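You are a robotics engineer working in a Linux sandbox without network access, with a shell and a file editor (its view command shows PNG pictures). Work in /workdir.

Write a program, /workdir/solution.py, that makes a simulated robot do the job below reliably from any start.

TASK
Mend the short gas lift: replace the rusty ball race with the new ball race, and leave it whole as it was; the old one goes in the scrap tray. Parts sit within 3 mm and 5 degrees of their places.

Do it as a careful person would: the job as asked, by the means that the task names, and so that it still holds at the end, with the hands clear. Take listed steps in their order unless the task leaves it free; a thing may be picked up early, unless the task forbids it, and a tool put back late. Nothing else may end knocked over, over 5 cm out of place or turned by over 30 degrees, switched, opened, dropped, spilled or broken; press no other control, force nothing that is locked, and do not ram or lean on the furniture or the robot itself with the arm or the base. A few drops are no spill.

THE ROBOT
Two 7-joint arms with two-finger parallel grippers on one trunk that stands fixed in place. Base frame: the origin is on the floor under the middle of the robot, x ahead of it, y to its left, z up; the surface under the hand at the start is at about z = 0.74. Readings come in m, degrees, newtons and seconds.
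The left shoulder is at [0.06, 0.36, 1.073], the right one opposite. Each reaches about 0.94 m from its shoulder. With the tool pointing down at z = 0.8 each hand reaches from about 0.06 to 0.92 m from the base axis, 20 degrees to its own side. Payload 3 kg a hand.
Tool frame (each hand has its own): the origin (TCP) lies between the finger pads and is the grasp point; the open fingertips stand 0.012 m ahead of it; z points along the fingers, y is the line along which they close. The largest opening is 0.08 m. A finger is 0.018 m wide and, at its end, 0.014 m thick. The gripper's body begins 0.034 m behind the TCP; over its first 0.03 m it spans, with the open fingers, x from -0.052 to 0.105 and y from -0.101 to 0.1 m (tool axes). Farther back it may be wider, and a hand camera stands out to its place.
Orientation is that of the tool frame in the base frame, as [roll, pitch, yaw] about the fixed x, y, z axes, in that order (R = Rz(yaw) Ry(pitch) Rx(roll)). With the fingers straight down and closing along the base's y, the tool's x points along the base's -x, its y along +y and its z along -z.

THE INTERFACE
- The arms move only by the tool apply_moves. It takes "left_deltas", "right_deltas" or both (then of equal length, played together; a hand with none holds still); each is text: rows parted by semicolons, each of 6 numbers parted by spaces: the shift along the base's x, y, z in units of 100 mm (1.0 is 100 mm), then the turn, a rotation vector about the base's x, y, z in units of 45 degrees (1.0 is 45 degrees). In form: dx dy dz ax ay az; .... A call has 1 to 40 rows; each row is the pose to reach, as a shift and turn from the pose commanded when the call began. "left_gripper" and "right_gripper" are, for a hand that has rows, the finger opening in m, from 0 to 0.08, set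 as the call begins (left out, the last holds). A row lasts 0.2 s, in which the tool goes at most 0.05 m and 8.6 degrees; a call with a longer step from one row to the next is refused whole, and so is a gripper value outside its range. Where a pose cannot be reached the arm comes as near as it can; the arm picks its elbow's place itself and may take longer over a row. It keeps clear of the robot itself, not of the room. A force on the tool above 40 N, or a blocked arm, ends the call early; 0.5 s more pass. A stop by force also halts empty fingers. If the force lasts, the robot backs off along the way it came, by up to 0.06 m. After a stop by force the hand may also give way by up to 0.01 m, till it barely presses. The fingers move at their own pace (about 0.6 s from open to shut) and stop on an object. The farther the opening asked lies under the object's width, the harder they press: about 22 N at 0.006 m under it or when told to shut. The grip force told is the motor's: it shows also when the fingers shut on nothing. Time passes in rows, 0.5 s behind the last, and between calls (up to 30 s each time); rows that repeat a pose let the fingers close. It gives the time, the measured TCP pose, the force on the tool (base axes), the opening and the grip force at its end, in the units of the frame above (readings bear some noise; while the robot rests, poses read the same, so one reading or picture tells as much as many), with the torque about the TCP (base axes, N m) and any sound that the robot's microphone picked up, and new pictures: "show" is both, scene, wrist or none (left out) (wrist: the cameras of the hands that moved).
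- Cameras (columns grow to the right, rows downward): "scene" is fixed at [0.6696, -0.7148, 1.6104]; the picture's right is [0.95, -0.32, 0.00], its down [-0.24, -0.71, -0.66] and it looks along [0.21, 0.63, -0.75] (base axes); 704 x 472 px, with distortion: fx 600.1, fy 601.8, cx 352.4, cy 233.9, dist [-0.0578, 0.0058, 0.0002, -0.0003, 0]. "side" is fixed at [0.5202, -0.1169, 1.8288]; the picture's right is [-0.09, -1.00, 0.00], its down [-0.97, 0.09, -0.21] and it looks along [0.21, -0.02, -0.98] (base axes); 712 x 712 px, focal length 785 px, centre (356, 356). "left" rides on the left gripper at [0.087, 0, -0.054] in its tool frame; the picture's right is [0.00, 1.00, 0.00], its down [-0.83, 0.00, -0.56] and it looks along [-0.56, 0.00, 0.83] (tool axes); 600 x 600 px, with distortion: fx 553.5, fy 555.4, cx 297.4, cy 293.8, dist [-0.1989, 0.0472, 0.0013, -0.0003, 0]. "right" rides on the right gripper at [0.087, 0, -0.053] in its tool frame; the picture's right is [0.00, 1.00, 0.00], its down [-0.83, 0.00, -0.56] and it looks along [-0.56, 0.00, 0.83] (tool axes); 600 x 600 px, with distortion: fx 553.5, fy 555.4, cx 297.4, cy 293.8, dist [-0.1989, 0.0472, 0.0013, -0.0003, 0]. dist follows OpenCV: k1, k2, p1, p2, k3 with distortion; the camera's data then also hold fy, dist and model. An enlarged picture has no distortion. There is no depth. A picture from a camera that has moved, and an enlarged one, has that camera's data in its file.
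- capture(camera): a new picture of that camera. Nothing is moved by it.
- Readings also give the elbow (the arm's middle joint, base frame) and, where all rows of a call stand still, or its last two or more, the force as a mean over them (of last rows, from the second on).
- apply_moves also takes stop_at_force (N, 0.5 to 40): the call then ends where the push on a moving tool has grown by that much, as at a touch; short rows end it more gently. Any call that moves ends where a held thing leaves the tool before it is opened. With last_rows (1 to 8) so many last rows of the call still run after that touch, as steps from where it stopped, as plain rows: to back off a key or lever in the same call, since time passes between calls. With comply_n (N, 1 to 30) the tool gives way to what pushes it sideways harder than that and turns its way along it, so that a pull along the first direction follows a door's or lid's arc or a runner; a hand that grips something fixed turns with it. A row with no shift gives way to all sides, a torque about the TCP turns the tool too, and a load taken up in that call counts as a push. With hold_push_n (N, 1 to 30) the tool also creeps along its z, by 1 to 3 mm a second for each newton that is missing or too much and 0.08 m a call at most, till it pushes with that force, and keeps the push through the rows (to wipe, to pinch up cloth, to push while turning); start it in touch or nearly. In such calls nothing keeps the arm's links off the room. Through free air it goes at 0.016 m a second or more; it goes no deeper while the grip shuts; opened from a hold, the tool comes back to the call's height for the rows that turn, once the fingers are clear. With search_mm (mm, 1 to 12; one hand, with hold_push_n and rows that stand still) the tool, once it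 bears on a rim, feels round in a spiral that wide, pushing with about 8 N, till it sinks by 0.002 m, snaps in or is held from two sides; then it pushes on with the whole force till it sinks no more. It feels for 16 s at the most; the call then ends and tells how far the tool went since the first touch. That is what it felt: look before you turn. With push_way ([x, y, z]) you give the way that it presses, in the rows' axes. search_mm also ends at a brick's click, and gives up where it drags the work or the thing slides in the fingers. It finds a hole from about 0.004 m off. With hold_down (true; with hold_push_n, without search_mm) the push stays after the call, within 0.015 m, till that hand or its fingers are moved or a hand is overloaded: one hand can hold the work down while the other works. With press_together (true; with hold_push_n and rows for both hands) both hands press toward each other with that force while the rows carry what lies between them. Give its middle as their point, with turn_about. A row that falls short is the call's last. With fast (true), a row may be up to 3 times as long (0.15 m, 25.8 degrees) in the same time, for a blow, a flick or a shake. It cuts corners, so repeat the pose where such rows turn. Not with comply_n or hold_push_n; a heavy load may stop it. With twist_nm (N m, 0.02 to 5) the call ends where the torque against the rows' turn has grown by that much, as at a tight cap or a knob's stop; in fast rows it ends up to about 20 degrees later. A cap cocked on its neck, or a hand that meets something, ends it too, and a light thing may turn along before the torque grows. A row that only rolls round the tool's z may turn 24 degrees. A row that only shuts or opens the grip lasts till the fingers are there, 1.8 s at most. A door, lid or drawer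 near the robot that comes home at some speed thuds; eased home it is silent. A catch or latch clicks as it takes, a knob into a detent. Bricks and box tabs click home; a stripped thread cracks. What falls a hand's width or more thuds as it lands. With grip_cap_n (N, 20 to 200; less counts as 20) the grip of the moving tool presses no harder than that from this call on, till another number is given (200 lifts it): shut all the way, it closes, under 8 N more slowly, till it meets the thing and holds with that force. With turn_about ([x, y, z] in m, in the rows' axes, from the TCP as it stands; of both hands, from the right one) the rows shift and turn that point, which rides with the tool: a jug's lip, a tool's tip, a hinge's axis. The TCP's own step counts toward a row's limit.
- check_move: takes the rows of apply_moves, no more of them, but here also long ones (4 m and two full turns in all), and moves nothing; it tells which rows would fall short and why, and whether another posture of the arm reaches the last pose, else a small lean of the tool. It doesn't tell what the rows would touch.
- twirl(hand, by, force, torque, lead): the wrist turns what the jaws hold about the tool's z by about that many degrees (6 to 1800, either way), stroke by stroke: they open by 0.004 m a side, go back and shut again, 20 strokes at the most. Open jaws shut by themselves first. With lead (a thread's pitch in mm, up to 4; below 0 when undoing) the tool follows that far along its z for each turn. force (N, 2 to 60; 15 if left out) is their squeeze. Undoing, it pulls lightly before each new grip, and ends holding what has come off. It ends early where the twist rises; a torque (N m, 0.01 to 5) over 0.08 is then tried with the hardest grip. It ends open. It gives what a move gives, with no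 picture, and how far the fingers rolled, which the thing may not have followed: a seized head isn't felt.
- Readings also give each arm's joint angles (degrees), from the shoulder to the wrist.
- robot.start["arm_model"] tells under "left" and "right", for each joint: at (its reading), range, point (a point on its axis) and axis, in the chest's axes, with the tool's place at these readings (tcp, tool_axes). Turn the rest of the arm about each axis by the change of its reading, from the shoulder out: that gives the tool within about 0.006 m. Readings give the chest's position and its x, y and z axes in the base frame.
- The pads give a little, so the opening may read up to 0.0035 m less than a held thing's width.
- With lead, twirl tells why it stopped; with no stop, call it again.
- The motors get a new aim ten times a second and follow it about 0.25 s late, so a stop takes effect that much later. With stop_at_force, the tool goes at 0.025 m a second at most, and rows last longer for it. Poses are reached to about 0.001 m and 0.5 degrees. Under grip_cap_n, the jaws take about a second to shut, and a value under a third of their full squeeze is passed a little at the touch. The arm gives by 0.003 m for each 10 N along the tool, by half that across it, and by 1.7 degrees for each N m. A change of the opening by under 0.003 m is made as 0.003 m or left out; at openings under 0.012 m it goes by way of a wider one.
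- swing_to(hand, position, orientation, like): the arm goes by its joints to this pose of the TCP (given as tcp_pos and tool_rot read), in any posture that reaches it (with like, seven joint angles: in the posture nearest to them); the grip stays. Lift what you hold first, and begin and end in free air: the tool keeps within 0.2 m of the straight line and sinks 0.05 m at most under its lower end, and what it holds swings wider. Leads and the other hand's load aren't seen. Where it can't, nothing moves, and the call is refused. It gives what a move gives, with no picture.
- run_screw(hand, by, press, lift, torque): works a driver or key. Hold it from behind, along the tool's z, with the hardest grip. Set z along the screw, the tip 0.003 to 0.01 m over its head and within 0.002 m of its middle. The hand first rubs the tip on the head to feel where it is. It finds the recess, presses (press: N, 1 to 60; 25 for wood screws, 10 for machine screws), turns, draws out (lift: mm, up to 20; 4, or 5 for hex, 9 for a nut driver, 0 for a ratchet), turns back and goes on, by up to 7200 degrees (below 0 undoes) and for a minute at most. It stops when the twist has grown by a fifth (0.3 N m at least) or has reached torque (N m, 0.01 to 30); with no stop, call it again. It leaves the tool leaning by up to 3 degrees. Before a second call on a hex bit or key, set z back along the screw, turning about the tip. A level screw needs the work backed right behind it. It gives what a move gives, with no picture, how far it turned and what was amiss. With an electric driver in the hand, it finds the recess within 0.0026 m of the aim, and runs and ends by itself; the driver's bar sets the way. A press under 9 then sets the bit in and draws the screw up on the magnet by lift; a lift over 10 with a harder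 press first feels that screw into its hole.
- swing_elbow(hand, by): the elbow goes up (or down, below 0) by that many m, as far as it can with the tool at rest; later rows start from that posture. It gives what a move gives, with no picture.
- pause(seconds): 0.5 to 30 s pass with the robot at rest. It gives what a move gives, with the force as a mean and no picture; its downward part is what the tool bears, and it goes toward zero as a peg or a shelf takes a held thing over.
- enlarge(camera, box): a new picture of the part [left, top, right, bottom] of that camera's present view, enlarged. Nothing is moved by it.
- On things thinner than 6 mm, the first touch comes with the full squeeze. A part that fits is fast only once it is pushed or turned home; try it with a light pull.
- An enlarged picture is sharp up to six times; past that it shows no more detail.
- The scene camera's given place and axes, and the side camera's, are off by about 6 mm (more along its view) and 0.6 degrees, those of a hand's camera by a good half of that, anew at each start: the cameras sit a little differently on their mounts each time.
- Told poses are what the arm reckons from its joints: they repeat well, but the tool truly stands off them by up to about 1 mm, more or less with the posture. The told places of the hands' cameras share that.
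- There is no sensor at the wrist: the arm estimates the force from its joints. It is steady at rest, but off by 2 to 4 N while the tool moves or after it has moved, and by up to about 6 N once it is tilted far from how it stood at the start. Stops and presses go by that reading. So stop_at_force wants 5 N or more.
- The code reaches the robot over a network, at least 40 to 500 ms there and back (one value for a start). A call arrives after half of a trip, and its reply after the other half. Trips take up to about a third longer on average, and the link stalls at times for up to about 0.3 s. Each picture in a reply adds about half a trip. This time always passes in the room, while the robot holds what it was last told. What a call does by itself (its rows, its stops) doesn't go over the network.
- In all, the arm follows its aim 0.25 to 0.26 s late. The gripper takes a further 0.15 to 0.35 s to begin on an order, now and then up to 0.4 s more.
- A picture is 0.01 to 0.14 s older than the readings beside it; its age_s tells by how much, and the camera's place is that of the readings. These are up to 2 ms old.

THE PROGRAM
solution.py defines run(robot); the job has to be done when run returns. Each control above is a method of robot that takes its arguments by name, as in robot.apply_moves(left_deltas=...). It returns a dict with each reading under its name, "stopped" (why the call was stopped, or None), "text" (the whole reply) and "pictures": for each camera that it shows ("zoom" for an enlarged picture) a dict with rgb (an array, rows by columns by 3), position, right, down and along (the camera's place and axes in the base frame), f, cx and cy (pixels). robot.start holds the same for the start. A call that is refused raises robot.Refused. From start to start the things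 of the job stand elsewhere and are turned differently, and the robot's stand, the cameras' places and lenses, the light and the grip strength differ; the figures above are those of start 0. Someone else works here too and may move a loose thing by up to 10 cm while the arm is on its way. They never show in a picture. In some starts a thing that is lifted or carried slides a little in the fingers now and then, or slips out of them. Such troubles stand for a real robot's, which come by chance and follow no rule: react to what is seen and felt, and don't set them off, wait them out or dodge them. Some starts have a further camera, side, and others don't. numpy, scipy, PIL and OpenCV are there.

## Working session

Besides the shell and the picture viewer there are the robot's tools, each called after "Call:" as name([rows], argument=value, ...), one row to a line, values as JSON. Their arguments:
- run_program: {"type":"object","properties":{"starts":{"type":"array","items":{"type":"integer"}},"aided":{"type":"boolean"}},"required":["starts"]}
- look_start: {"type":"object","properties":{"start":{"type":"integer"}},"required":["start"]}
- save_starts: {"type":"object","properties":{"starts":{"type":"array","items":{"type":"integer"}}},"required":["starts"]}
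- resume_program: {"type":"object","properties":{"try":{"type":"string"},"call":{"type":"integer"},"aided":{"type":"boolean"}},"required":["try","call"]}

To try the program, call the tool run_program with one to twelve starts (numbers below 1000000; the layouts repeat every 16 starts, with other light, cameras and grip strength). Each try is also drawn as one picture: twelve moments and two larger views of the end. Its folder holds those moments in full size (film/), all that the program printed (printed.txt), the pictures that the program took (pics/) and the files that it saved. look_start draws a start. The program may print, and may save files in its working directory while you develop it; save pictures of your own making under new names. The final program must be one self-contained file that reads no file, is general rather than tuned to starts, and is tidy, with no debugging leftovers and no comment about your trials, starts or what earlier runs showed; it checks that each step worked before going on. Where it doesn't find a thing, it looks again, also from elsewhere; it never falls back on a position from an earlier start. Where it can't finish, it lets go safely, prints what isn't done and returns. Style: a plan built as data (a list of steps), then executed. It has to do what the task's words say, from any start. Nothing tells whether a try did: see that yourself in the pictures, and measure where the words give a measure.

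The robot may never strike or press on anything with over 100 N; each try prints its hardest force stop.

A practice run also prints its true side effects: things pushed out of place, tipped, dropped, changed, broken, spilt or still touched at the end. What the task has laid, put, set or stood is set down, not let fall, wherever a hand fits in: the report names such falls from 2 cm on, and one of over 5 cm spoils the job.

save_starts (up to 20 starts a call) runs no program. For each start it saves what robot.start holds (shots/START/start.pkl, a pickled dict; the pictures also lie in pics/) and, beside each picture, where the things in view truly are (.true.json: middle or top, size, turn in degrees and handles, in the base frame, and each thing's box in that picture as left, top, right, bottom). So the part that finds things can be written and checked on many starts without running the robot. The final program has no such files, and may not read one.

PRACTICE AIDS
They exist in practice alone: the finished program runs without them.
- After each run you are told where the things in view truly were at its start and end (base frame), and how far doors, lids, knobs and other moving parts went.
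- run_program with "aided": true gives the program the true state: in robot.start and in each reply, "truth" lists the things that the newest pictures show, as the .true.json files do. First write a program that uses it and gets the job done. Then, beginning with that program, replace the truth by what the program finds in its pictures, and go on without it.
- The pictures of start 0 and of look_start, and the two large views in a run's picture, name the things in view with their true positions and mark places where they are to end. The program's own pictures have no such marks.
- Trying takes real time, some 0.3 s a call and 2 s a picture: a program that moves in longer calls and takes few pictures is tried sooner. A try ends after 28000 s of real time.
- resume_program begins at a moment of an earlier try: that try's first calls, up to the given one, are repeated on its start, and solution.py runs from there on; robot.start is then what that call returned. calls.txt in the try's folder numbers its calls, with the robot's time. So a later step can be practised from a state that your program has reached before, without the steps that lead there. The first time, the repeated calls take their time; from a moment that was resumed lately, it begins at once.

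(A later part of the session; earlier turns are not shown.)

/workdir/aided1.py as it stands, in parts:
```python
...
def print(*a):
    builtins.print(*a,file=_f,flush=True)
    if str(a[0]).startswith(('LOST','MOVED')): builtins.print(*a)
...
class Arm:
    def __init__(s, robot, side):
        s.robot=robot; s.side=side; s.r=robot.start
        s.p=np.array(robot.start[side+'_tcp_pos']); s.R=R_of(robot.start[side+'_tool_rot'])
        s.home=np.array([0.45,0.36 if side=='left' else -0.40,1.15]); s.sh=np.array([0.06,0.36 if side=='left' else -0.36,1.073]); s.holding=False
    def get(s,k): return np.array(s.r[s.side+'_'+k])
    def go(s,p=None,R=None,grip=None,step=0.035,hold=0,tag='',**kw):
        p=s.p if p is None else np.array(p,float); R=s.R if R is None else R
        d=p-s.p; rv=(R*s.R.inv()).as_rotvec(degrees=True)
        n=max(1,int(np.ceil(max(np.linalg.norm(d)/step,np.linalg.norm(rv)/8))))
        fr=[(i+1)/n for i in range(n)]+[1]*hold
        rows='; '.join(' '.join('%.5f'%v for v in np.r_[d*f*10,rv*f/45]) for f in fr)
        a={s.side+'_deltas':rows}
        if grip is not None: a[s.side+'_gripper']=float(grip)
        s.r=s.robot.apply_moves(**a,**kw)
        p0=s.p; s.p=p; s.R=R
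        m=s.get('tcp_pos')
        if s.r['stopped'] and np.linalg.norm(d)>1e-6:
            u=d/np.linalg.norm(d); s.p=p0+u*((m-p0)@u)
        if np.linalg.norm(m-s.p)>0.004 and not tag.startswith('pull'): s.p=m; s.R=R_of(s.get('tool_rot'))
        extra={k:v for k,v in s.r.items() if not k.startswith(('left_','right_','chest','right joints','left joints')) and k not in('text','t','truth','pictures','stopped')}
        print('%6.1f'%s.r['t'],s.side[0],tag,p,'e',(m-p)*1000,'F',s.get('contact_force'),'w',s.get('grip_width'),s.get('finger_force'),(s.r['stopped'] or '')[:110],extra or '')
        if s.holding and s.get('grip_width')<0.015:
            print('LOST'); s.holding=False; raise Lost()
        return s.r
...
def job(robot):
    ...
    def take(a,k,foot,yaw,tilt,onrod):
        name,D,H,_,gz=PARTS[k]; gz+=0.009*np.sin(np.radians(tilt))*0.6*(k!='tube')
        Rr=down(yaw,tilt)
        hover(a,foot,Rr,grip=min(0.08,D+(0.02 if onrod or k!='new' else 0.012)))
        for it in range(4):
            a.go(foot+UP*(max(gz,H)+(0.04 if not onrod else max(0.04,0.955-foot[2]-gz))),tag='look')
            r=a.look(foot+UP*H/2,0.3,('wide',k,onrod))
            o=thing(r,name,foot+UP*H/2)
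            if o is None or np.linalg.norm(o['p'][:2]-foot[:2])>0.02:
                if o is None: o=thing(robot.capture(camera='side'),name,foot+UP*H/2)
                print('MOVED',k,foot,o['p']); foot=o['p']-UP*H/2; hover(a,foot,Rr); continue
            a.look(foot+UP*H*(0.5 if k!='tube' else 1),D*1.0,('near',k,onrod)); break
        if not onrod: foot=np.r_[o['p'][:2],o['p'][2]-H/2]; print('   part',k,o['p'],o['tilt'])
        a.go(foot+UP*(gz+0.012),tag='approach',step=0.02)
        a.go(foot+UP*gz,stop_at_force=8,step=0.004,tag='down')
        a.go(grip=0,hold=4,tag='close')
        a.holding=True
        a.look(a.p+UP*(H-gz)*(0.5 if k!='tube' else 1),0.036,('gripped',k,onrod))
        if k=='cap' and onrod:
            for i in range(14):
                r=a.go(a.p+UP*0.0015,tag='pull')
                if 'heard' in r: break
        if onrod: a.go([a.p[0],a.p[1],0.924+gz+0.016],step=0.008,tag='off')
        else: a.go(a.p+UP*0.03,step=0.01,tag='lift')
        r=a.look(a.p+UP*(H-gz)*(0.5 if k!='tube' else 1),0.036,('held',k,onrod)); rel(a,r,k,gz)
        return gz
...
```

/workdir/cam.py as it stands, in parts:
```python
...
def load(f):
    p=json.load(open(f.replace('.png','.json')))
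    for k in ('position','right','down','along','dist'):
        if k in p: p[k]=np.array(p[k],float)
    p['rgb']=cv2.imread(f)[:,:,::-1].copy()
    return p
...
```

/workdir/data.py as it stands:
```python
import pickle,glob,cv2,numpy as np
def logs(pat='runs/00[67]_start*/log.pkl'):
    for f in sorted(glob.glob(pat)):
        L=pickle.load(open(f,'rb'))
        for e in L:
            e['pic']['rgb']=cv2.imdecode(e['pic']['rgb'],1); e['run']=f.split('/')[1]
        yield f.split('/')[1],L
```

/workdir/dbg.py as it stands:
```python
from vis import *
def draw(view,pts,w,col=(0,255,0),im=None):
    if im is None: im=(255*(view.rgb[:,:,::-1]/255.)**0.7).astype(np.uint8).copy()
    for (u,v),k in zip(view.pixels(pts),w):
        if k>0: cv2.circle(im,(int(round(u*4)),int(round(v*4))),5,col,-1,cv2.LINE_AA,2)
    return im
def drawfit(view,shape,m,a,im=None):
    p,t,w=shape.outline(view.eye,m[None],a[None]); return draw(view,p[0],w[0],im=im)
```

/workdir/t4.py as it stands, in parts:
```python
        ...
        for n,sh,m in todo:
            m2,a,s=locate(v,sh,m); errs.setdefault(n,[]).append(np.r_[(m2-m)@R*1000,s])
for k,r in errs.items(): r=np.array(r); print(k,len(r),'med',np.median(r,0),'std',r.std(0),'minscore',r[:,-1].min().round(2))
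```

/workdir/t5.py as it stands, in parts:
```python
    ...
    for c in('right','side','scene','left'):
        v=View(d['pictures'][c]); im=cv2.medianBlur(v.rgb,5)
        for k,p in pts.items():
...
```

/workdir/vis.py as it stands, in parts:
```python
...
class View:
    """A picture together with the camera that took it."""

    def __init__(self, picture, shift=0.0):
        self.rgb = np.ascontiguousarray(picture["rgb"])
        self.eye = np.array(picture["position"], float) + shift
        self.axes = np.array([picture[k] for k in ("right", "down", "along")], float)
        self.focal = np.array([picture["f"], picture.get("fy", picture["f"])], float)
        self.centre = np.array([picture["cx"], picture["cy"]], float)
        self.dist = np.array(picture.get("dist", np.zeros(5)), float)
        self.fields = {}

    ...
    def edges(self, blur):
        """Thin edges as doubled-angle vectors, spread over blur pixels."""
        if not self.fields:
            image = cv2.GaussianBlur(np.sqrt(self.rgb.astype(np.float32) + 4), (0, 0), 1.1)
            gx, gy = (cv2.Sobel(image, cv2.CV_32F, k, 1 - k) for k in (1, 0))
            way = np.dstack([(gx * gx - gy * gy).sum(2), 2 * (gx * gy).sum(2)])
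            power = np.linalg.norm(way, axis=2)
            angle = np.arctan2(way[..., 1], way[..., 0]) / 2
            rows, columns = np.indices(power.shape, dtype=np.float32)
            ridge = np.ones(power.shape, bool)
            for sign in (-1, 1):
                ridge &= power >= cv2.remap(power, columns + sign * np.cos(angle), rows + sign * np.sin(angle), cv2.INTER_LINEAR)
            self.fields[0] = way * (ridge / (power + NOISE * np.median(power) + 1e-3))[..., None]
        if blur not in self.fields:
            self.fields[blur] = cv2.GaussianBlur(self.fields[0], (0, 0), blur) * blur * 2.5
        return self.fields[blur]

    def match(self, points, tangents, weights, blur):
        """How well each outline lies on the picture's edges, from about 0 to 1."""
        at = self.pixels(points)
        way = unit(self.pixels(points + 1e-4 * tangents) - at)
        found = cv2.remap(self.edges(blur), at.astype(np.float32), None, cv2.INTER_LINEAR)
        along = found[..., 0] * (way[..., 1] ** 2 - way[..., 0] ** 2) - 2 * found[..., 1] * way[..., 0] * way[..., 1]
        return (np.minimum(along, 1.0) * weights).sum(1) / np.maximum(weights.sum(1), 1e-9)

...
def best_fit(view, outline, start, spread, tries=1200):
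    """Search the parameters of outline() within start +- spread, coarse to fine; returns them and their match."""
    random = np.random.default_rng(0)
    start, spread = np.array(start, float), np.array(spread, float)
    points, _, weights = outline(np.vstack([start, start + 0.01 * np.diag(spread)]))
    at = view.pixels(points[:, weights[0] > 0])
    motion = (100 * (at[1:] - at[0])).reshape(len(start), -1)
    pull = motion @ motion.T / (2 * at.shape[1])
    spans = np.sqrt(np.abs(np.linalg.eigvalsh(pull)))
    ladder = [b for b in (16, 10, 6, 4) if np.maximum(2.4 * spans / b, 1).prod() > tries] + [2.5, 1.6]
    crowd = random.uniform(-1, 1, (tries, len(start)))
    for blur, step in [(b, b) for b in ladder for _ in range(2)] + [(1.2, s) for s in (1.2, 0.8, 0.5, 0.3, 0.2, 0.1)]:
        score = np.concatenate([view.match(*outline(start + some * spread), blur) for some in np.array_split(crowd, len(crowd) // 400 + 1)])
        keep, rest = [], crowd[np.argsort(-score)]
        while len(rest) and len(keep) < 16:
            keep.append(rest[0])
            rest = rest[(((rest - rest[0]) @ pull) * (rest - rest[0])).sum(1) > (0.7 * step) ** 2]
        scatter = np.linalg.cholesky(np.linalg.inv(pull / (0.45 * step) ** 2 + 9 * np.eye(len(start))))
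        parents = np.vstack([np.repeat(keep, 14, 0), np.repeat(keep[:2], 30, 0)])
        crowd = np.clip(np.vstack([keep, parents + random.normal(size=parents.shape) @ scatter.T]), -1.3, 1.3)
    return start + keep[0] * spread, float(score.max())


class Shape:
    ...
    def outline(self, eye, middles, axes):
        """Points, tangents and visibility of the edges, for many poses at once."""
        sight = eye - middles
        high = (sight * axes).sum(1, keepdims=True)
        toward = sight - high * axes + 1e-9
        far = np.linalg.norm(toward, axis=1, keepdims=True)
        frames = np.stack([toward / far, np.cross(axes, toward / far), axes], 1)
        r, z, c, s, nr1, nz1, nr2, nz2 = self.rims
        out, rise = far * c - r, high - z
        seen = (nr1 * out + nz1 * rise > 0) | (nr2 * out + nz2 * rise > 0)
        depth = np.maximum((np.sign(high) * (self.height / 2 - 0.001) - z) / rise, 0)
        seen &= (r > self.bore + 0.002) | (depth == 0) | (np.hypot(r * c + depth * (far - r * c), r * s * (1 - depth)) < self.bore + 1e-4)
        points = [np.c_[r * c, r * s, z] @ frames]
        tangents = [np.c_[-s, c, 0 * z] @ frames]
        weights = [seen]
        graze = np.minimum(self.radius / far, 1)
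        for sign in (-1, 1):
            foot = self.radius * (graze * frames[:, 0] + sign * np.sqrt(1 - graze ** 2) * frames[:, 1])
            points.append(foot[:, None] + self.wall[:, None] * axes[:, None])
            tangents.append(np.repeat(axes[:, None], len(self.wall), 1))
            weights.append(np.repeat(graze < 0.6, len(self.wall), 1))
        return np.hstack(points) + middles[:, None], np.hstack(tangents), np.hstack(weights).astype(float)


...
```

View /workdir/v/a.png

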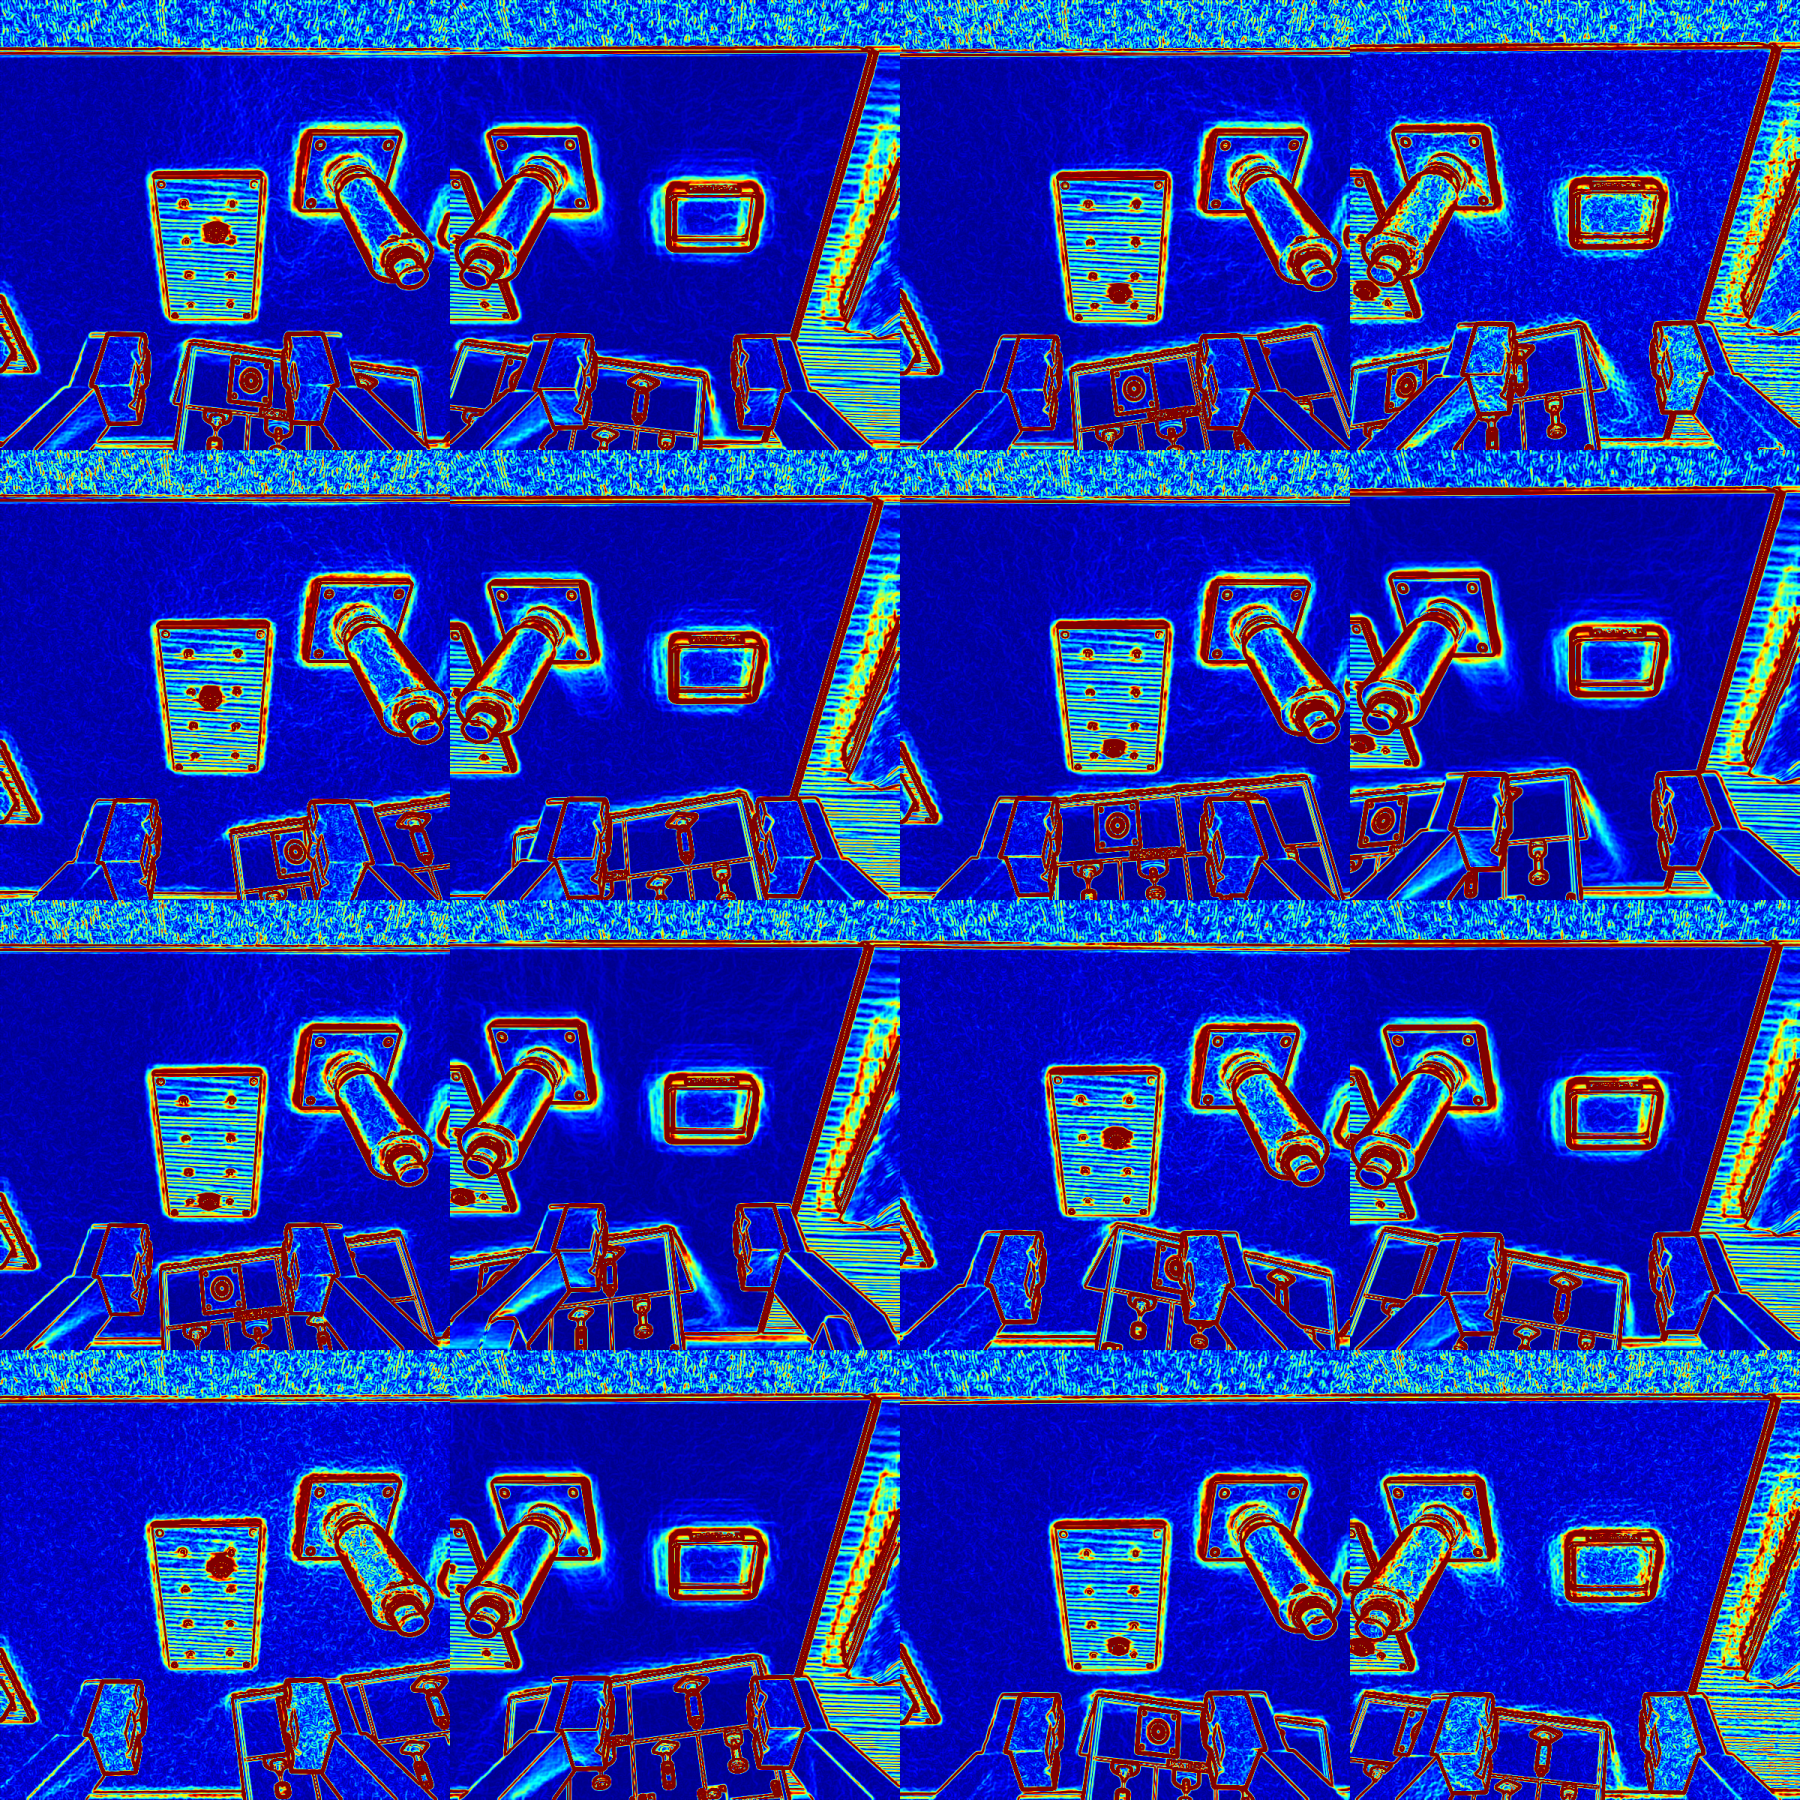

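```bash
cd /workdir && sed -e 's/^for k,r in errs.*$/cv2.imwrite("v\/a.png",mont(BAD,3,(500,500)))/' -e 's/^errs={}/errs={};BAD=[];from mont import mont/' -e 's/; errs.setdefault(n,\[\]).append(np.r_\[(m2-m)@R\*1000,s\])/\n            if s<0.45: print(run,k,n,m,m2,s); BAD.append(drawfit(v,sh,m2,a))/' -e "s/^            errs.setdefault('held'.*$/            if s<0.45: print(run,k,m2,a,o,s); BAD.append(drawfit(v,sh,m2,a))/" t4.py > t7.py && python3 t7.py
```

```text
006_start0 right [-4.86 -0.78 -2.02] spread [0.55 1.05 0.26] [0.88 0.89 0.83]
006_start0 left [-0.62 -2.05 -3.88] spread [0.05 0.27 1.52] [0.83 0.82]
007_start1 ('near', 'rusty', True) rod [0.67 0.03 0.92] [0.66 0.02 0.92] 0.4419460963513542
007_start11 ('held3', 'cap', True) [ 0.67 -0.07  0.95] [-0.26 -0.03  0.97] {'name': 'retaining cap', 'centre': [0.665, -0.075, 0.948], 'size': [0.022, 0.022, 0.015], 'yaw': -90.0, 'tilt': 0, 'foot_top_z': [0.94, 0.955]} 0.41494553317948485
007_start11 ('near', 'rusty', True) rod [ 0.67 -0.07  0.92] [ 0.66 -0.07  0.92] 0.253552162783642
007_start13 ('near', 'cap', False) tablecap [ 0.64 -0.18  0.75] [ 0.64 -0.17  0.74] 0.07617780835644015
007_start4 left [-3.19  0.13  6.45] spread [0.16 0.44 1.4 ] [0.7  0.68]
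```

View /workdir/v/a.png

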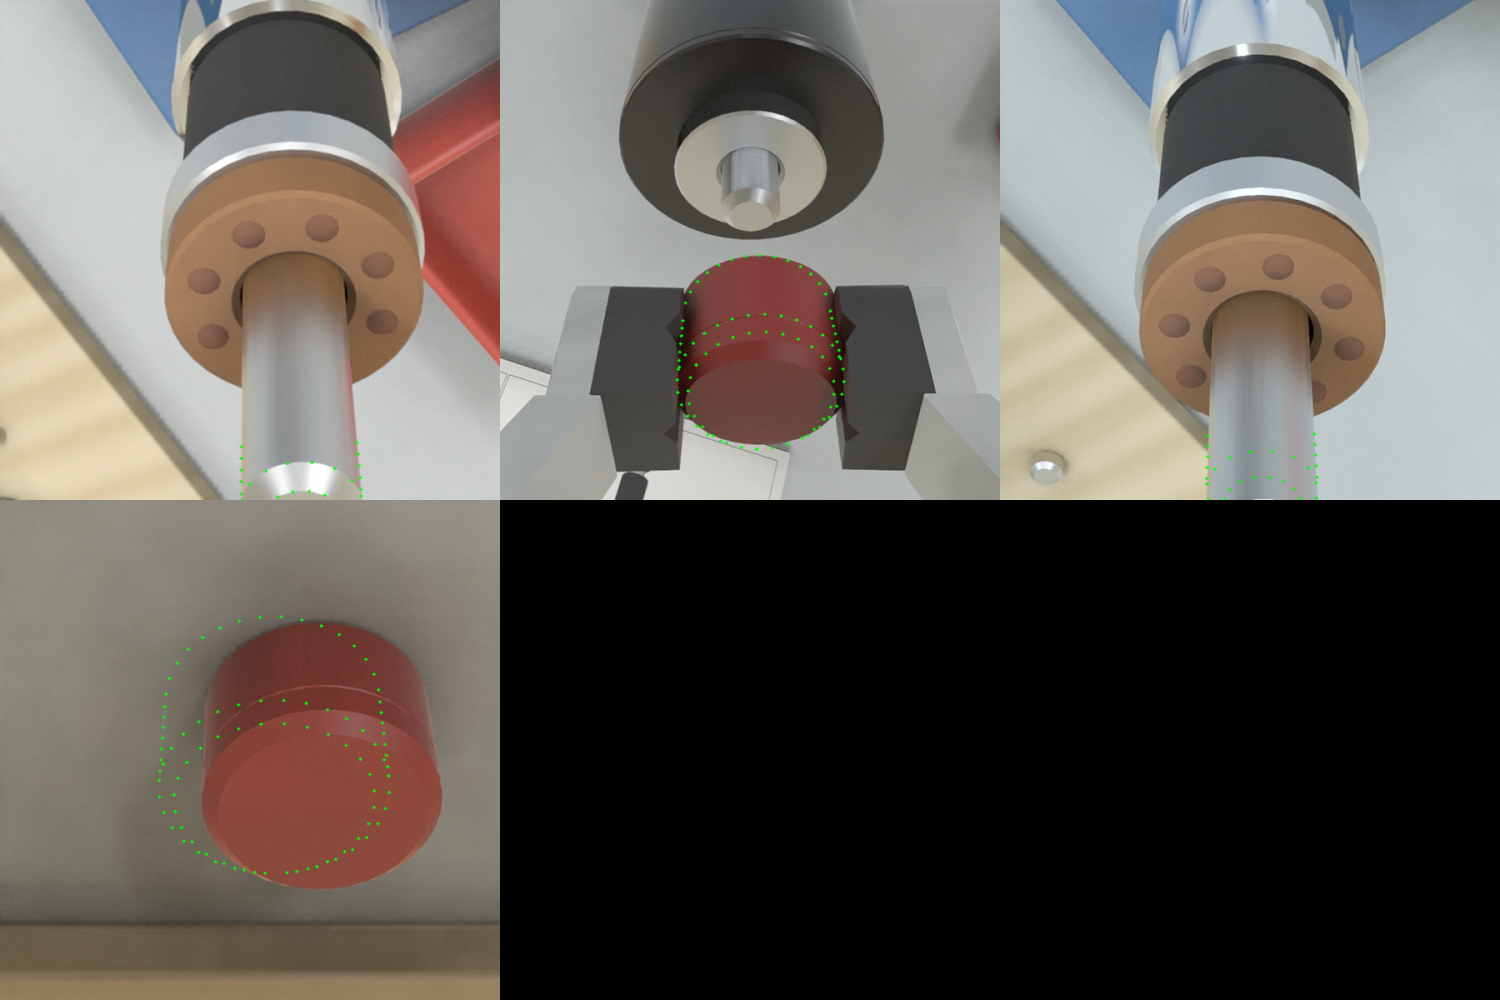

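```bash
cd /workdir && python3 - <<'E'
from data import *
for run,L in logs('runs/007_start13/log.pkl'):
    for e in L:
        c=[o for o in e['truth'] if o['name']=='retaining cap']
        if c: print(e['t'],e['label'],c[0]['centre'],e['tcp'])
E
grep -n -A14 "== take cap" runs/007_start13/log.txt | cut -c1-170; grep -h "snap\|pop" runs/007*/log.txt | cut -c1-170; grep -h -B1 "snap\|pop" runs/007*/log.txt | grep -v "snap\|pop" | cut -c1-150
```

```text
7.0 ('wide', 'cap', True) [0.665, 0.025, 0.92] [0.6653 0.0252 0.9684]
7.0 ('near', 'cap', True) [0.665, 0.025, 0.92] [0.6653 0.0252 0.9684]
11.6 ('gripped', 'cap', True) [0.665, 0.025, 0.92] [0.6656 0.0248 0.9273]
18.4 ('held', 'cap', True) [0.665, 0.024, 0.947] [0.6656 0.0245 0.9536]
23.6 ('held2', 'cap', False) [0.64, -0.175, 0.764] [ 0.6408 -0.1746  0.7736]
32.8 ('wide', 'top', True) [0.64, -0.168, 0.747] [0.6653 0.0257 0.9589]
32.8 ('near', 'top', True) [0.64, -0.168, 0.747] [0.6653 0.0257 0.9589]
37.4 ('gripped', 'top', True) [0.64, -0.168, 0.747] [0.6654 0.0252 0.9179]
39.0 ('held', 'top', True) [0.64, -0.168, 0.747] [0.6652 0.0255 0.9539]
44.0 ('held2', 'top', False) [0.64, -0.168, 0.747] [ 0.6406 -0.2342  0.7741]
53.9 ('wide', 'tube', True) [0.64, -0.168, 0.747] [0.6653 0.0255 0.961 ]
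53.9 ('near', 'tube', True) [0.64, -0.168, 0.747] [0.6653 0.0255 0.961 ]
58.8 ('gripped', 'tube', True) [0.64, -0.168, 0.747] [0.6658 0.0251 0.899 ]
63.1 ('held', 'tube', True) [0.64, -0.168, 0.747] [0.6652 0.0252 1.0402]
67.5 ('held2', 'tube', False) [0.64, -0.168, 0.747] [ 0.7803 -0.3047  0.8604]
77.2 ('wide', 'upper', True) [0.64, -0.168, 0.747] [0.6651 0.0259 0.955 ]
77.2 ('near', 'upper', True) [0.64, -0.168, 0.747] [0.6651 0.0259 0.955 ]
81.8 ('gripped', 'upper', True) [0.64, -0.168, 0.747] [0.6657 0.0253 0.9075]
83.7 ('held', 'upper', True) [0.64, -0.168, 0.747] [0.6651 0.0256 0.9538]
89.1 ('held2', 'upper', False) [0.64, -0.168, 0.747] [ 0.6403 -0.2949  0.7732]
103.9 ('wide', 'rusty', True) [0.64, -0.168, 0.747] [0.6654 0.0254 0.9551]
103.9 ('near', 'rusty', True) [0.64, -0.168, 0.747] [0.6654 0.0254 0.9551]
108.5 ('gripped', 'rusty', True) [0.64, -0.168, 0.747] [0.6649 0.0244 0.9001]
110.6 ('held', 'rusty', True) [0.64, -0.168, 0.747] [0.6651 0.0256 0.9537]
115.2 ('held2', 'rusty', False) [0.64, -0.168, 0.747] [0.7257 0.2249 0.7786]
120.0 ('tray', 'rusty', False) [0.64, -0.168, 0.747] [0.7251 0.2252 0.7981]
130.3 ('wide', 'new', False) [0.64, -0.168, 0.747] [ 0.7524 -0.0954  0.8019]
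130.3 ('near', 'new', False) [0.64, -0.168, 0.747] [ 0.7524 -0.0954  0.8019]
134.9 ('gripped', 'new', False) [0.64, -0.168, 0.747] [ 0.7521 -0.0959  0.7617]
136.4 ('held', 'new', False) [0.64, -0.168, 0.747] [ 0.7516 -0.0957  0.7917]
140.9 ('held3', 'new', True) [0.64, -0.168, 0.747] [0.665  0.0258 0.9543]
146.7 ('fitted', 'new', True) [0.64, -0.168, 0.747] [0.6651 0.025  0.965 ]
151.9 ('wide', 'upper', False) [0.64, -0.168, 0.747] [ 0.6404 -0.294   0.7929]
151.9 ('near', 'upper', False) [0.64, -0.168, 0.747] [ 0.6404 -0.294   0.7929]
156.5 ('gripped', 'upper', False) [0.64, -0.168, 0.747] [ 0.64   -0.2939  0.7529]
158.0 ('held', 'upper', False) [0.64, -0.168, 0.747] [ 0.6396 -0.2937  0.7826]
163.3 ('held3', 'upper', True) [0.64, -0.168, 0.747] [0.6651 0.0254 0.9538]
171.6 ('fitted', 'upper', True) [0.64, -0.168, 0.747] [0.6648 0.0252 0.9645]
176.4 ('wide', 'tube', False) [0.64, -0.168, 0.747] [ 0.7799 -0.3046  0.8859]
176.4 ('near', 'tube', False) [0.64, -0.168, 0.747] [ 0.7799 -0.3046  0.8859]
181.1 ('gripped', 'tube', False) [0.64, -0.168, 0.747] [ 0.7801 -0.3044  0.8394]
182.6 ('held', 'tube', False) [0.64, -0.168, 0.747] [ 0.7795 -0.3045  0.8695]
187.7 ('held3', 'tube', True) [0.64, -0.168, 0.747] [0.6653 0.0253 1.0398]
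199.5 ('fitted', 'tube', True) [0.64, -0.168, 0.747] [0.6648 0.0258 0.9656]
205.9 ('wide', 'top', False) [0.64, -0.168, 0.747] [ 0.64   -0.2348  0.7933]
205.9 ('near', 'top', False) [0.64, -0.168, 0.747] [ 0.64   -0.2348  0.7933]
210.4 ('gripped', 'top', False) [0.64, -0.168, 0.747] [ 0.6401 -0.2338  0.753 ]
211.9 ('held', 'top', False) [0.64, -0.168, 0.747] [ 0.6399 -0.2339  0.7827]
216.8 ('held3', 'top', True) [0.64, -0.168, 0.747] [0.6653 0.0257 0.9537]
223.4 ('fitted', 'top', True) [0.64, -0.168, 0.747] [0.6645 0.0252 0.9647]
227.8 ('wide', 'cap', False) [0.64, -0.168, 0.747] [ 0.6403 -0.174   0.7958]
227.8 ('near', 'cap', False) [0.64, -0.168, 0.747] [ 0.6403 -0.174   0.7958]
232.4 ('gripped', 'cap', False) [0.64, -0.168, 0.748] [ 0.6399 -0.1678  0.7534]
233.8 ('held', 'cap', False) [0.64, -0.167, 0.777] [ 0.6398 -0.1669  0.7834]
238.3 ('held3', 'cap', True) [0.665, 0.026, 0.948] [0.6648 0.0256 0.9541]
248.2 ('fitted', 'cap', True) [0.665, 0.025, 0.92] [0.6649 0.0251 0.9657]
2:== take cap 16.235596145424246 0
3-   5.1 r over [0.665 0.025 1.05 ] e [ 0.4 -0.4  0.1] F [0.  0.5 0.6] w 0.0419 0.0  
4-   7.0 r look [0.665 0.025 0.968] e [0.3 0.2 0.4] F [-1.7  0.   0.3] w 0.0419 0.0  
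5-   8.2 r approach [0.665  0.025  0.9385] e [0.5 0.  0.7] F [-0.8 -0.6  0.9] w 0.0419 0.0  
6-   9.6 r down [0.665  0.025  0.9265] e [0.5 0.  0.6] F [ 0.5 -1.7  0.9] w 0.0419 0.0  
7-  11.6 r close [0.665  0.025  0.9265] e [ 0.6 -0.2  0.8] F [ 0.5 -2.1  0.9] w 0.0205 36.0  
8-  12.4 r pull [0.665 0.025 0.928] e [ 0.6 -0.2 -0.7] F [ 2.  -3.7 -1. ] w 0.0205 36.1  
9-  13.2 r pull [0.665  0.025  0.9295] e [ 0.6 -0.2 -2.2] F [ 3.3 -2.8 -4.8] w 0.0205 36.0  
10-  14.0 r pull [0.665 0.025 0.931] e [ 0.6 -0.2 -3.7] F [ 3.9 -2.3 -6.3] w 0.0205 36.1  
11-  14.8 r pull [0.665  0.025  0.9325] e [ 0.5 -0.2 -5.2] F [ 5.2 -1.4 -9.6] w 0.0205 36.1  
12-  15.5 r pull [0.665 0.025 0.934] e [ 0.5 -0.2 -6.8] F [  5.6  -1.  -10.9] w 0.0205 35.6  
13-  17.1 r pull [0.665  0.025  0.9355] e [ 0.7 -0.6 -0.4] F [-0.5  0.8  0. ] w 0.0205 35.6  {'heard': 'pop'}
14-  18.4 r off [0.665  0.025  0.9535] e [ 0.6 -0.5  0.1] F [-0.4  0.6 -0.5] w 0.0205 35.6  
15-   REL cap [-0.6 -0.5 -0.6] tilt 0
16-  20.0 r up [0.665 0.025 0.975] e [ 0.1  0.3 -0.2] F [-0.7  0.2  0.2] w 0.0205 36.0  
  15.6 r pull [0.665  0.025  0.9355] e [-0.2 -0.1 -1.5] F [-0.5  0.9  1.6] w 0.0207 34.6  {'heard': 'pop'}
 256.1 r pull in [0.6646 0.0252 0.9085] e [ 1.4  0.  15. ] F [-7.6 -5.6 25.4] w 0.0209 35.6  {'heard': 'snap', 'hardest press of base, trunk or arm so far': '33 N', 'stop
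  17.5 r pull [ 0.665  -0.075   0.9385] e [0.3 0.5 0.8] F [ 2.1 -1.1 -0.9] w 0.0208 37.4  {'heard': 'pop'}
  17.1 r pull [0.665  0.025  0.9355] e [ 0.7 -0.6 -0.4] F [-0.5  0.8  0. ] w 0.0205 35.6  {'heard': 'pop'}
 244.7 r pull in [0.6648 0.0246 0.9175] e [ 0.2 -0.1  8.3] F [-3.3 -3.6 16.1] w 0.0205 36.1  {'heard': 'snap'}
  15.0 r pull [ 0.665  -0.025   0.9325] e [1.2 0.4 1.9] F [-3.5 -2.5 10.5] w 0.0209 32.3  {'heard': 'pop'}
  19.9 r pull [0.665  0.075  0.9355] e [-0.5  0.5 -1.2] F [ 1.7  0.8 -1.2] w 0.0205 33.9  {'heard': 'pop'}
  18.7 r pull [ 0.665  -0.025   0.9355] e [ 0.2 -0.3 -0.1] F [-0.3 -1.9  0. ] w 0.0208 36.9  {'heard': 'pop'}
 298.5 r seat [ 0.665  -0.0244  0.9235] e [0.  0.  2.2] F [  4.1   2.1 -11.9] w 0.0208 36.8 stopped in row 6 (right hand): the force on the tool changed by as much as was
  15.2 r pull [0.665  0.075  0.9355] e [-0.2  0.1 -1.2] F [ 1.1 -0.1  0.2] w 0.0206 35.2  {'heard': 'pop'}
  15.2 r pull [0.715  0.075  0.9327] e [0.9    0.4    2.8115] F [ 0.3  0.6 -0.3] w 0.0207 26.9  {'heard': 'pop'}
  14.0 r pull [0.665 0.025 0.934] e [ 0.  -0.1 -7.6] F [ -2.7  -0.2 -17.8] w 0.0207 34.8  
--
 255.3 r pull in [0.6646 0.0252 0.91  ] e [ 1.3  0.  14.6] F [-5.7 -4.5 23.7] w 0.0211 34.9  {'hardest press of base, trunk or arm so far': '33 N', 's
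--
  16.5 r pull [ 0.665 -0.075  0.937] e [  0.1  -0.3 -10.3] F [ 11.3   2.1 -18.1] w 0.0208 38.1  
--
  15.5 r pull [0.665 0.025 0.934] e [ 0.5 -0.2 -6.8] F [  5.6  -1.  -10.9] w 0.0205 35.6  
--
 243.8 r pull in [0.6648 0.0246 0.919 ] e [0.5 0.3 7.7] F [-4.  -2.8 15.8] w 0.0205 36.0  
--
  14.1 r pull [ 0.665 -0.025  0.931] e [ 0.  -0.1 -4.4] F [  1.2  -1.4 -13.5] w 0.0209 31.9  
--
  18.1 r pull [0.665 0.075 0.934] e [ 0.   0.7 -7. ] F [  1.1   0.9 -21.4] w 0.0205 34.0  
--
  17.6 r pull [ 0.665 -0.025  0.934] e [ 0.1  0.5 -7. ] F [  3.4   5.4 -13.6] w 0.0208 37.4  
--
 296.4 r align [ 0.665  -0.0244  0.9415] e [ 0.5 -0.1 -1.1] F [-0.1 -0.8 -1. ] w 0.0208 36.9  
--
  13.7 r pull [0.665 0.075 0.934] e [ 0.6  0.1 -7.2] F [ -0.5   0.2 -19.2] w 0.0206 35.2  
--
  14.4 r pull [0.715  0.075  0.9312] e [ 0.1     0.3    -4.2885] F [  0.8   0.6 -13.4] w 0.0207 26.9  
```

```bash
cd /workdir && cat > core.py <<'E'
"""Mend the short gas lift: exchange its rusty ball race for the new one and build it up again.

PLAN, at the end of the file, lists the steps. Most of them bring one part to one place: find the part
with a hand camera, choose a grasp that keeps the whole arm clear, carry it, set it down by touch and
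look whether it is there. If it is not, the part is searched for and the step starts over.

Lengths are metres, angles degrees. A pose is (x, y, z, yaw, tilt, roll); with all angles zero the
fingers point down, and a positive tilt points them away from the hand's camera.
"""
from dataclasses import dataclass, field

import cv2
import numpy as np
from scipy import ndimage
from scipy.spatial import cKDTree
from scipy.spatial.transform import Rotation

UP = np.array([0.0, 0.0, 1.0])
DOWN = np.diag([-1.0, 1.0, -1.0])


class Setback(Exception):
    """Something did not go as meant; the step starts over."""


class Stuck(Exception):
    """The step cannot be done."""


def unit(v):
    return v / np.maximum(np.linalg.norm(v, axis=-1, keepdims=True), 1e-12)


def dot(a, b):
    return (a * b).sum(-1, keepdims=True)


def wrap(angle, period=360):
    return (angle + period / 2) % period - period / 2


def level(yaw):
    """The horizontal direction with this yaw."""
    return np.array([np.cos(np.radians(yaw)), np.sin(np.radians(yaw)), 0.0])


def bearing(v):
    return np.degrees(np.arctan2(v[1], v[0]))


def apart(a, b):
    """Horizontal distance."""
    return np.linalg.norm(a[..., :2] - b[..., :2], axis=-1)


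def frames(poses):
    return Rotation.from_euler("ZYX", poses[..., 3:] * [1, -1, 1], degrees=True).as_matrix() @ DOWN


def raised(poses, by):
    return poses + np.multiply.outer(by, [0, 0, 1, 0, 0, 0])


def alike(a, b):
    """Whether two poses differ by no more than a small correction."""
    return np.linalg.norm(a[:3] - b[:3]) < 0.008 and np.abs(wrap(a[3:] - b[3:])).max() < 6


# ---------------------------------------------------------------- pictures

CELL = 0.002
GRID = np.stack(np.meshgrid(np.arange(0.4, 1.1, CELL), np.arange(-0.9, 0.9, CELL), indexing="ij"), -1)
SMOOTH, SHARP = 0.013, 0.035    # limits for the change of log brightness per pixel
GOOD_MATCH = 0.45
COLOUR_WEIGHTS = np.array([1.0, 1.0, 0.35])


class View:
    """A picture together with the camera that took it."""

    def __init__(self, picture, shift=0.0, white=0.0):
        self.rgb = np.ascontiguousarray(picture["rgb"]).astype(np.float32)
        self.eye = np.array(picture["position"], float) + shift
        self.axes = np.array([picture[k] for k in ("right", "down", "along")], float)
        self.focal = np.array([picture["f"], picture.get("fy", picture["f"])], float)
        self.centre = np.array([picture["cx"], picture["cy"]], float)
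        self.dist = np.array(picture.get("dist", np.zeros(5)), float)
        self.white = white
        self.fields = {}

    def pixels(self, points):
        local = (points - self.eye) @ self.axes.T
        flat = local[..., :2] / np.maximum(local[..., 2:], 1e-3)
        if self.dist.any():
            k1, k2, p1, p2, k3 = self.dist
            x, y = flat[..., :1], flat[..., 1:]
            r2 = np.minimum(x * x + y * y, 1.2)
            flat = flat * (1 + r2 * (k1 + r2 * (k2 + r2 * k3)) + 2 * (p1 * y + p2 * x)) + r2 * [p2, p1]
        return flat * self.focal + self.centre

    def overhead(self, image, z, grid=GRID):
        """A map of the picture, as it lies on the level z."""
        at = self.pixels(np.dstack([grid, np.full(grid.shape[:2], z)]))
        return cv2.remap(image.astype(np.float32), np.clip(at, -9, 9999).astype(np.float32), None, cv2.INTER_LINEAR)

    def colours(self):
        """Redness, blueness and brightness of each pixel, as log ratios to the table's."""
        r, g, b = np.moveaxis(np.log(cv2.GaussianBlur(self.rgb, (0, 0), 1.5) + 8), 2, 0)
        return np.dstack([r - g, b - g, (r + g + b) / 3]) - self.white

    def likeness(self, colour):
        return np.exp(-(((self.colours() - colour) * COLOUR_WEIGHTS / 0.28) ** 2).sum(2))

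    def roughness(self):
        image = cv2.GaussianBlur(np.log(self.rgb + 20), (0, 0), 1.2)
        return np.sqrt(sum(cv2.Sobel(image, cv2.CV_32F, k, 1 - k) ** 2 for k in (0, 1)).mean(2)) / 8

    def silhouette(self, shape, middle, axis):
        points = shape.outline(self.eye, middle[None], axis[None])[0][0]
        hull = cv2.convexHull(np.clip(self.pixels(points), -9999, 9999).astype(np.int32))
        return cv2.fillConvexPoly(np.zeros(self.rgb.shape[:2], np.uint8), hull, 1) > 0

    def edges(self, blur):
        """Thin edges as doubled-angle vectors, spread over blur pixels."""
        if not self.fields:
            image = cv2.GaussianBlur(np.sqrt(self.rgb + 4), (0, 0), 1.1)
            gx, gy = (cv2.Sobel(image, cv2.CV_32F, k, 1 - k) for k in (1, 0))
            way = np.dstack([(gx * gx - gy * gy).sum(2), 2 * (gx * gy).sum(2)])
            power = np.linalg.norm(way, axis=2)
            angle = np.arctan2(way[..., 1], way[..., 0]) / 2
            rows, columns = np.indices(power.shape, dtype=np.float32)
            ridge = np.ones(power.shape, bool)
            for sign in (-1, 1):
                beside = cv2.remap(power, columns + sign * np.cos(angle), rows + sign * np.sin(angle), cv2.INTER_LINEAR)
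                ridge &= power >= beside
            self.fields[0] = way * (ridge / (power + 15 * np.median(power) + 1e-3))[..., None]
        if blur not in self.fields:
            self.fields[blur] = cv2.GaussianBlur(self.fields[0], (0, 0), blur) * blur * 2.5
        return self.fields[blur]

    def match(self, points, tangents, weights, blur):
        """How well each outline lies on the picture's edges, from about 0 to 1."""
        at = self.pixels(points)
        u, v = np.moveaxis(unit(self.pixels(points + 1e-4 * tangents) - at), 2, 0)
        found = cv2.remap(self.edges(blur), at.astype(np.float32), None, cv2.INTER_LINEAR)
        along = found[..., 0] * (v * v - u * u) - 2 * found[..., 1] * u * v
        return (np.minimum(along, 1.0) * weights).sum(1) / np.maximum(weights.sum(1), 1e-9)


def best_fit(view, outline, start, spread, tries=1200):
    """Search the parameters of outline() within start +- spread, coarse to fine; returns them and their match."""
    random = np.random.default_rng(0)
    start, spread = np.array(start, float), np.array(spread, float)
    points, _, weights = outline(np.vstack([start, start + 0.01 * np.diag(spread)]))
    at = view.pixels(points[:, weights[0] > 0])
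    motion = (100 * (at[1:] - at[0])).reshape(len(start), -1)
    pull = motion @ motion.T / (2 * at.shape[1])
    spans = np.sqrt(np.abs(np.linalg.eigvalsh(pull)))
    ladder = [b for b in (16, 10, 6, 4) if np.maximum(2.4 * spans / b, 1).prod() > tries] + [2.5, 1.6]
    crowd = random.uniform(-1, 1, (tries, len(start)))
    for blur, step in [(b, b) for b in ladder for _ in range(2)] + [(1.2, s) for s in (1.2, 0.8, 0.5, 0.3, 0.2, 0.1)]:
        batches = np.array_split(crowd, len(crowd) // 400 + 1)
        score = np.concatenate([view.match(*outline(start + batch * spread), blur) for batch in batches])
        keep, rest = [], crowd[np.argsort(-score)]
        while len(rest) and len(keep) < 16:
            keep.append(rest[0])
            rest = rest[(((rest - rest[0]) @ pull) * (rest - rest[0])).sum(1) > (0.7 * step) ** 2]
        scatter = np.linalg.cholesky(np.linalg.inv(pull / (0.45 * step) ** 2 + 9 * np.eye(len(start))))
        parents = np.vstack([np.repeat(keep, 14, 0), np.repeat(keep[:2], 30, 0)])
        crowd = np.clip(np.vstack([keep, parents + random.normal(size=parents.shape) @ scatter.T]), -1.3, 1.3)
    return start + keep[0] * spread, float(score.max())


class Shape:
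    """A body of revolution; its profile (radius, height in mm) runs outward over the top, down and back in."""

    def __init__(self, profile, bore=0.0):
        profile = np.array(profile, float) / 1000
        self.bore = bore / 1000
        self.radius, self.height = profile[:, 0].max(), np.ptp(profile[:, 1])
        sides = unit(np.diff(profile, axis=0))
        normals = np.c_[-sides[:, 1], sides[:, 0]]
        rows = []
        for k, (r, z) in enumerate(profile[1:-1]):
            count = int(np.clip(r * 3000, 16, 44))
            for angle in (np.arange(count) + 0.5) * 2 * np.pi / count:
                rows.append([r, z, np.cos(angle), np.sin(angle), *normals[k], *normals[k + 1]])
        self.rims = np.array(rows).T
        wall = profile[profile[:, 0] == self.radius, 1]
        self.wall = np.linspace(wall.min(), wall.max(), int(np.clip(np.ptp(wall) * 600, 3, 14)) + 2)[1:-1]

    def depth(self, axis):
        """How far its lowest point lies under its middle."""
        upright = np.minimum(np.abs(axis[..., 2]), 1)
        return self.height / 2 * upright + self.radius * np.sqrt(1 - upright ** 2)

    def outline(self, eye, middles, axes):
        """Points, tangents and visibility of the edges, for many poses at once."""
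        high = dot(eye - middles, axes)
        toward = eye - middles - high * axes + 1e-9
        far = np.linalg.norm(toward, axis=1, keepdims=True)
        turns = np.stack([toward / far, np.cross(axes, toward / far), axes], 1)
        r, z, c, s, nr1, nz1, nr2, nz2 = self.rims
        out, rise = far * c - r, high - z
        seen = (nr1 * out + nz1 * rise > 0) | (nr2 * out + nz2 * rise > 0)
        sunk = np.maximum((np.sign(high) * (self.height / 2 - 0.001) - z) / rise, 0)
        through = np.hypot(r * c + sunk * (far - r * c), r * s * (1 - sunk)) < self.bore + 1e-4
        points, tangents = [np.c_[r * c, r * s, z] @ turns], [np.c_[-s, c, 0 * z] @ turns]
        weights = [seen & ((r > self.bore + 0.002) | (sunk == 0) | through)]
        graze = np.minimum(self.radius / far, 1)
        for sign in (-1, 1):
            foot = self.radius * (graze * turns[:, 0] + sign * np.sqrt(1 - graze ** 2) * turns[:, 1])
            points.append(foot[:, None] + self.wall[:, None] * axes[:, None])
            tangents.append(np.repeat(axes[:, None], len(self.wall), 1))
            weights.append(np.repeat(graze < 0.6, len(self.wall), 1))
        return np.hstack(points) + middles[:, None], np.hstack(tangents), np.hstack(weights).astype(float)


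@dataclass
class Sighting:
    middle: np.ndarray
    axis: np.ndarray
    match: float


def locate(view, shape, middle, axis, shift, lean=0.0):
    """Fit a shape near a guess. It is taken to lean away from the guess only where that matches clearly better."""
    side = unit(np.cross(axis, [0.3, 0.9, 0.1]))
    sides = np.array([side, np.cross(axis, side)])

    def pose(p):
        return p[..., :3], unit(axis + p[..., 3:] @ sides)

    best = None
    for slope in sorted({0.0, lean}):
        spread = [*np.broadcast_to(shift, 3), slope, slope]
        found, match = best_fit(view, lambda p: shape.outline(view.eye, *pose(p)), [*middle, 0, 0], spread)
        if best is None or match > best.match + 0.03:
            best = Sighting(*pose(found), match)
    return best


def strokes(lines):
    """Points and tangents along straight edges, each given by its two ends."""
    starts, ways = lines[:, :1], lines[:, 1:] - lines[:, :1]
    points = starts + np.linspace(0.15, 0.85, 9)[:, None] * ways
    return points.reshape(-1, 3), np.repeat(unit(ways[:, 0]), 9, 0)


def fit_edges(view, lines, shift, turn=0.0):
    """Shift straight edges, and turn them about the vertical, onto the picture; returns shift, turn and match."""
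    points, tangents = strokes(lines)
    middle = points.mean(0)

    def outline(p):
        turns = Rotation.from_euler("z", -p[:, 3:], degrees=True).as_matrix()
        return (points - middle) @ turns + middle + p[:, None, :3], tangents @ turns, np.ones((len(p), len(points)))

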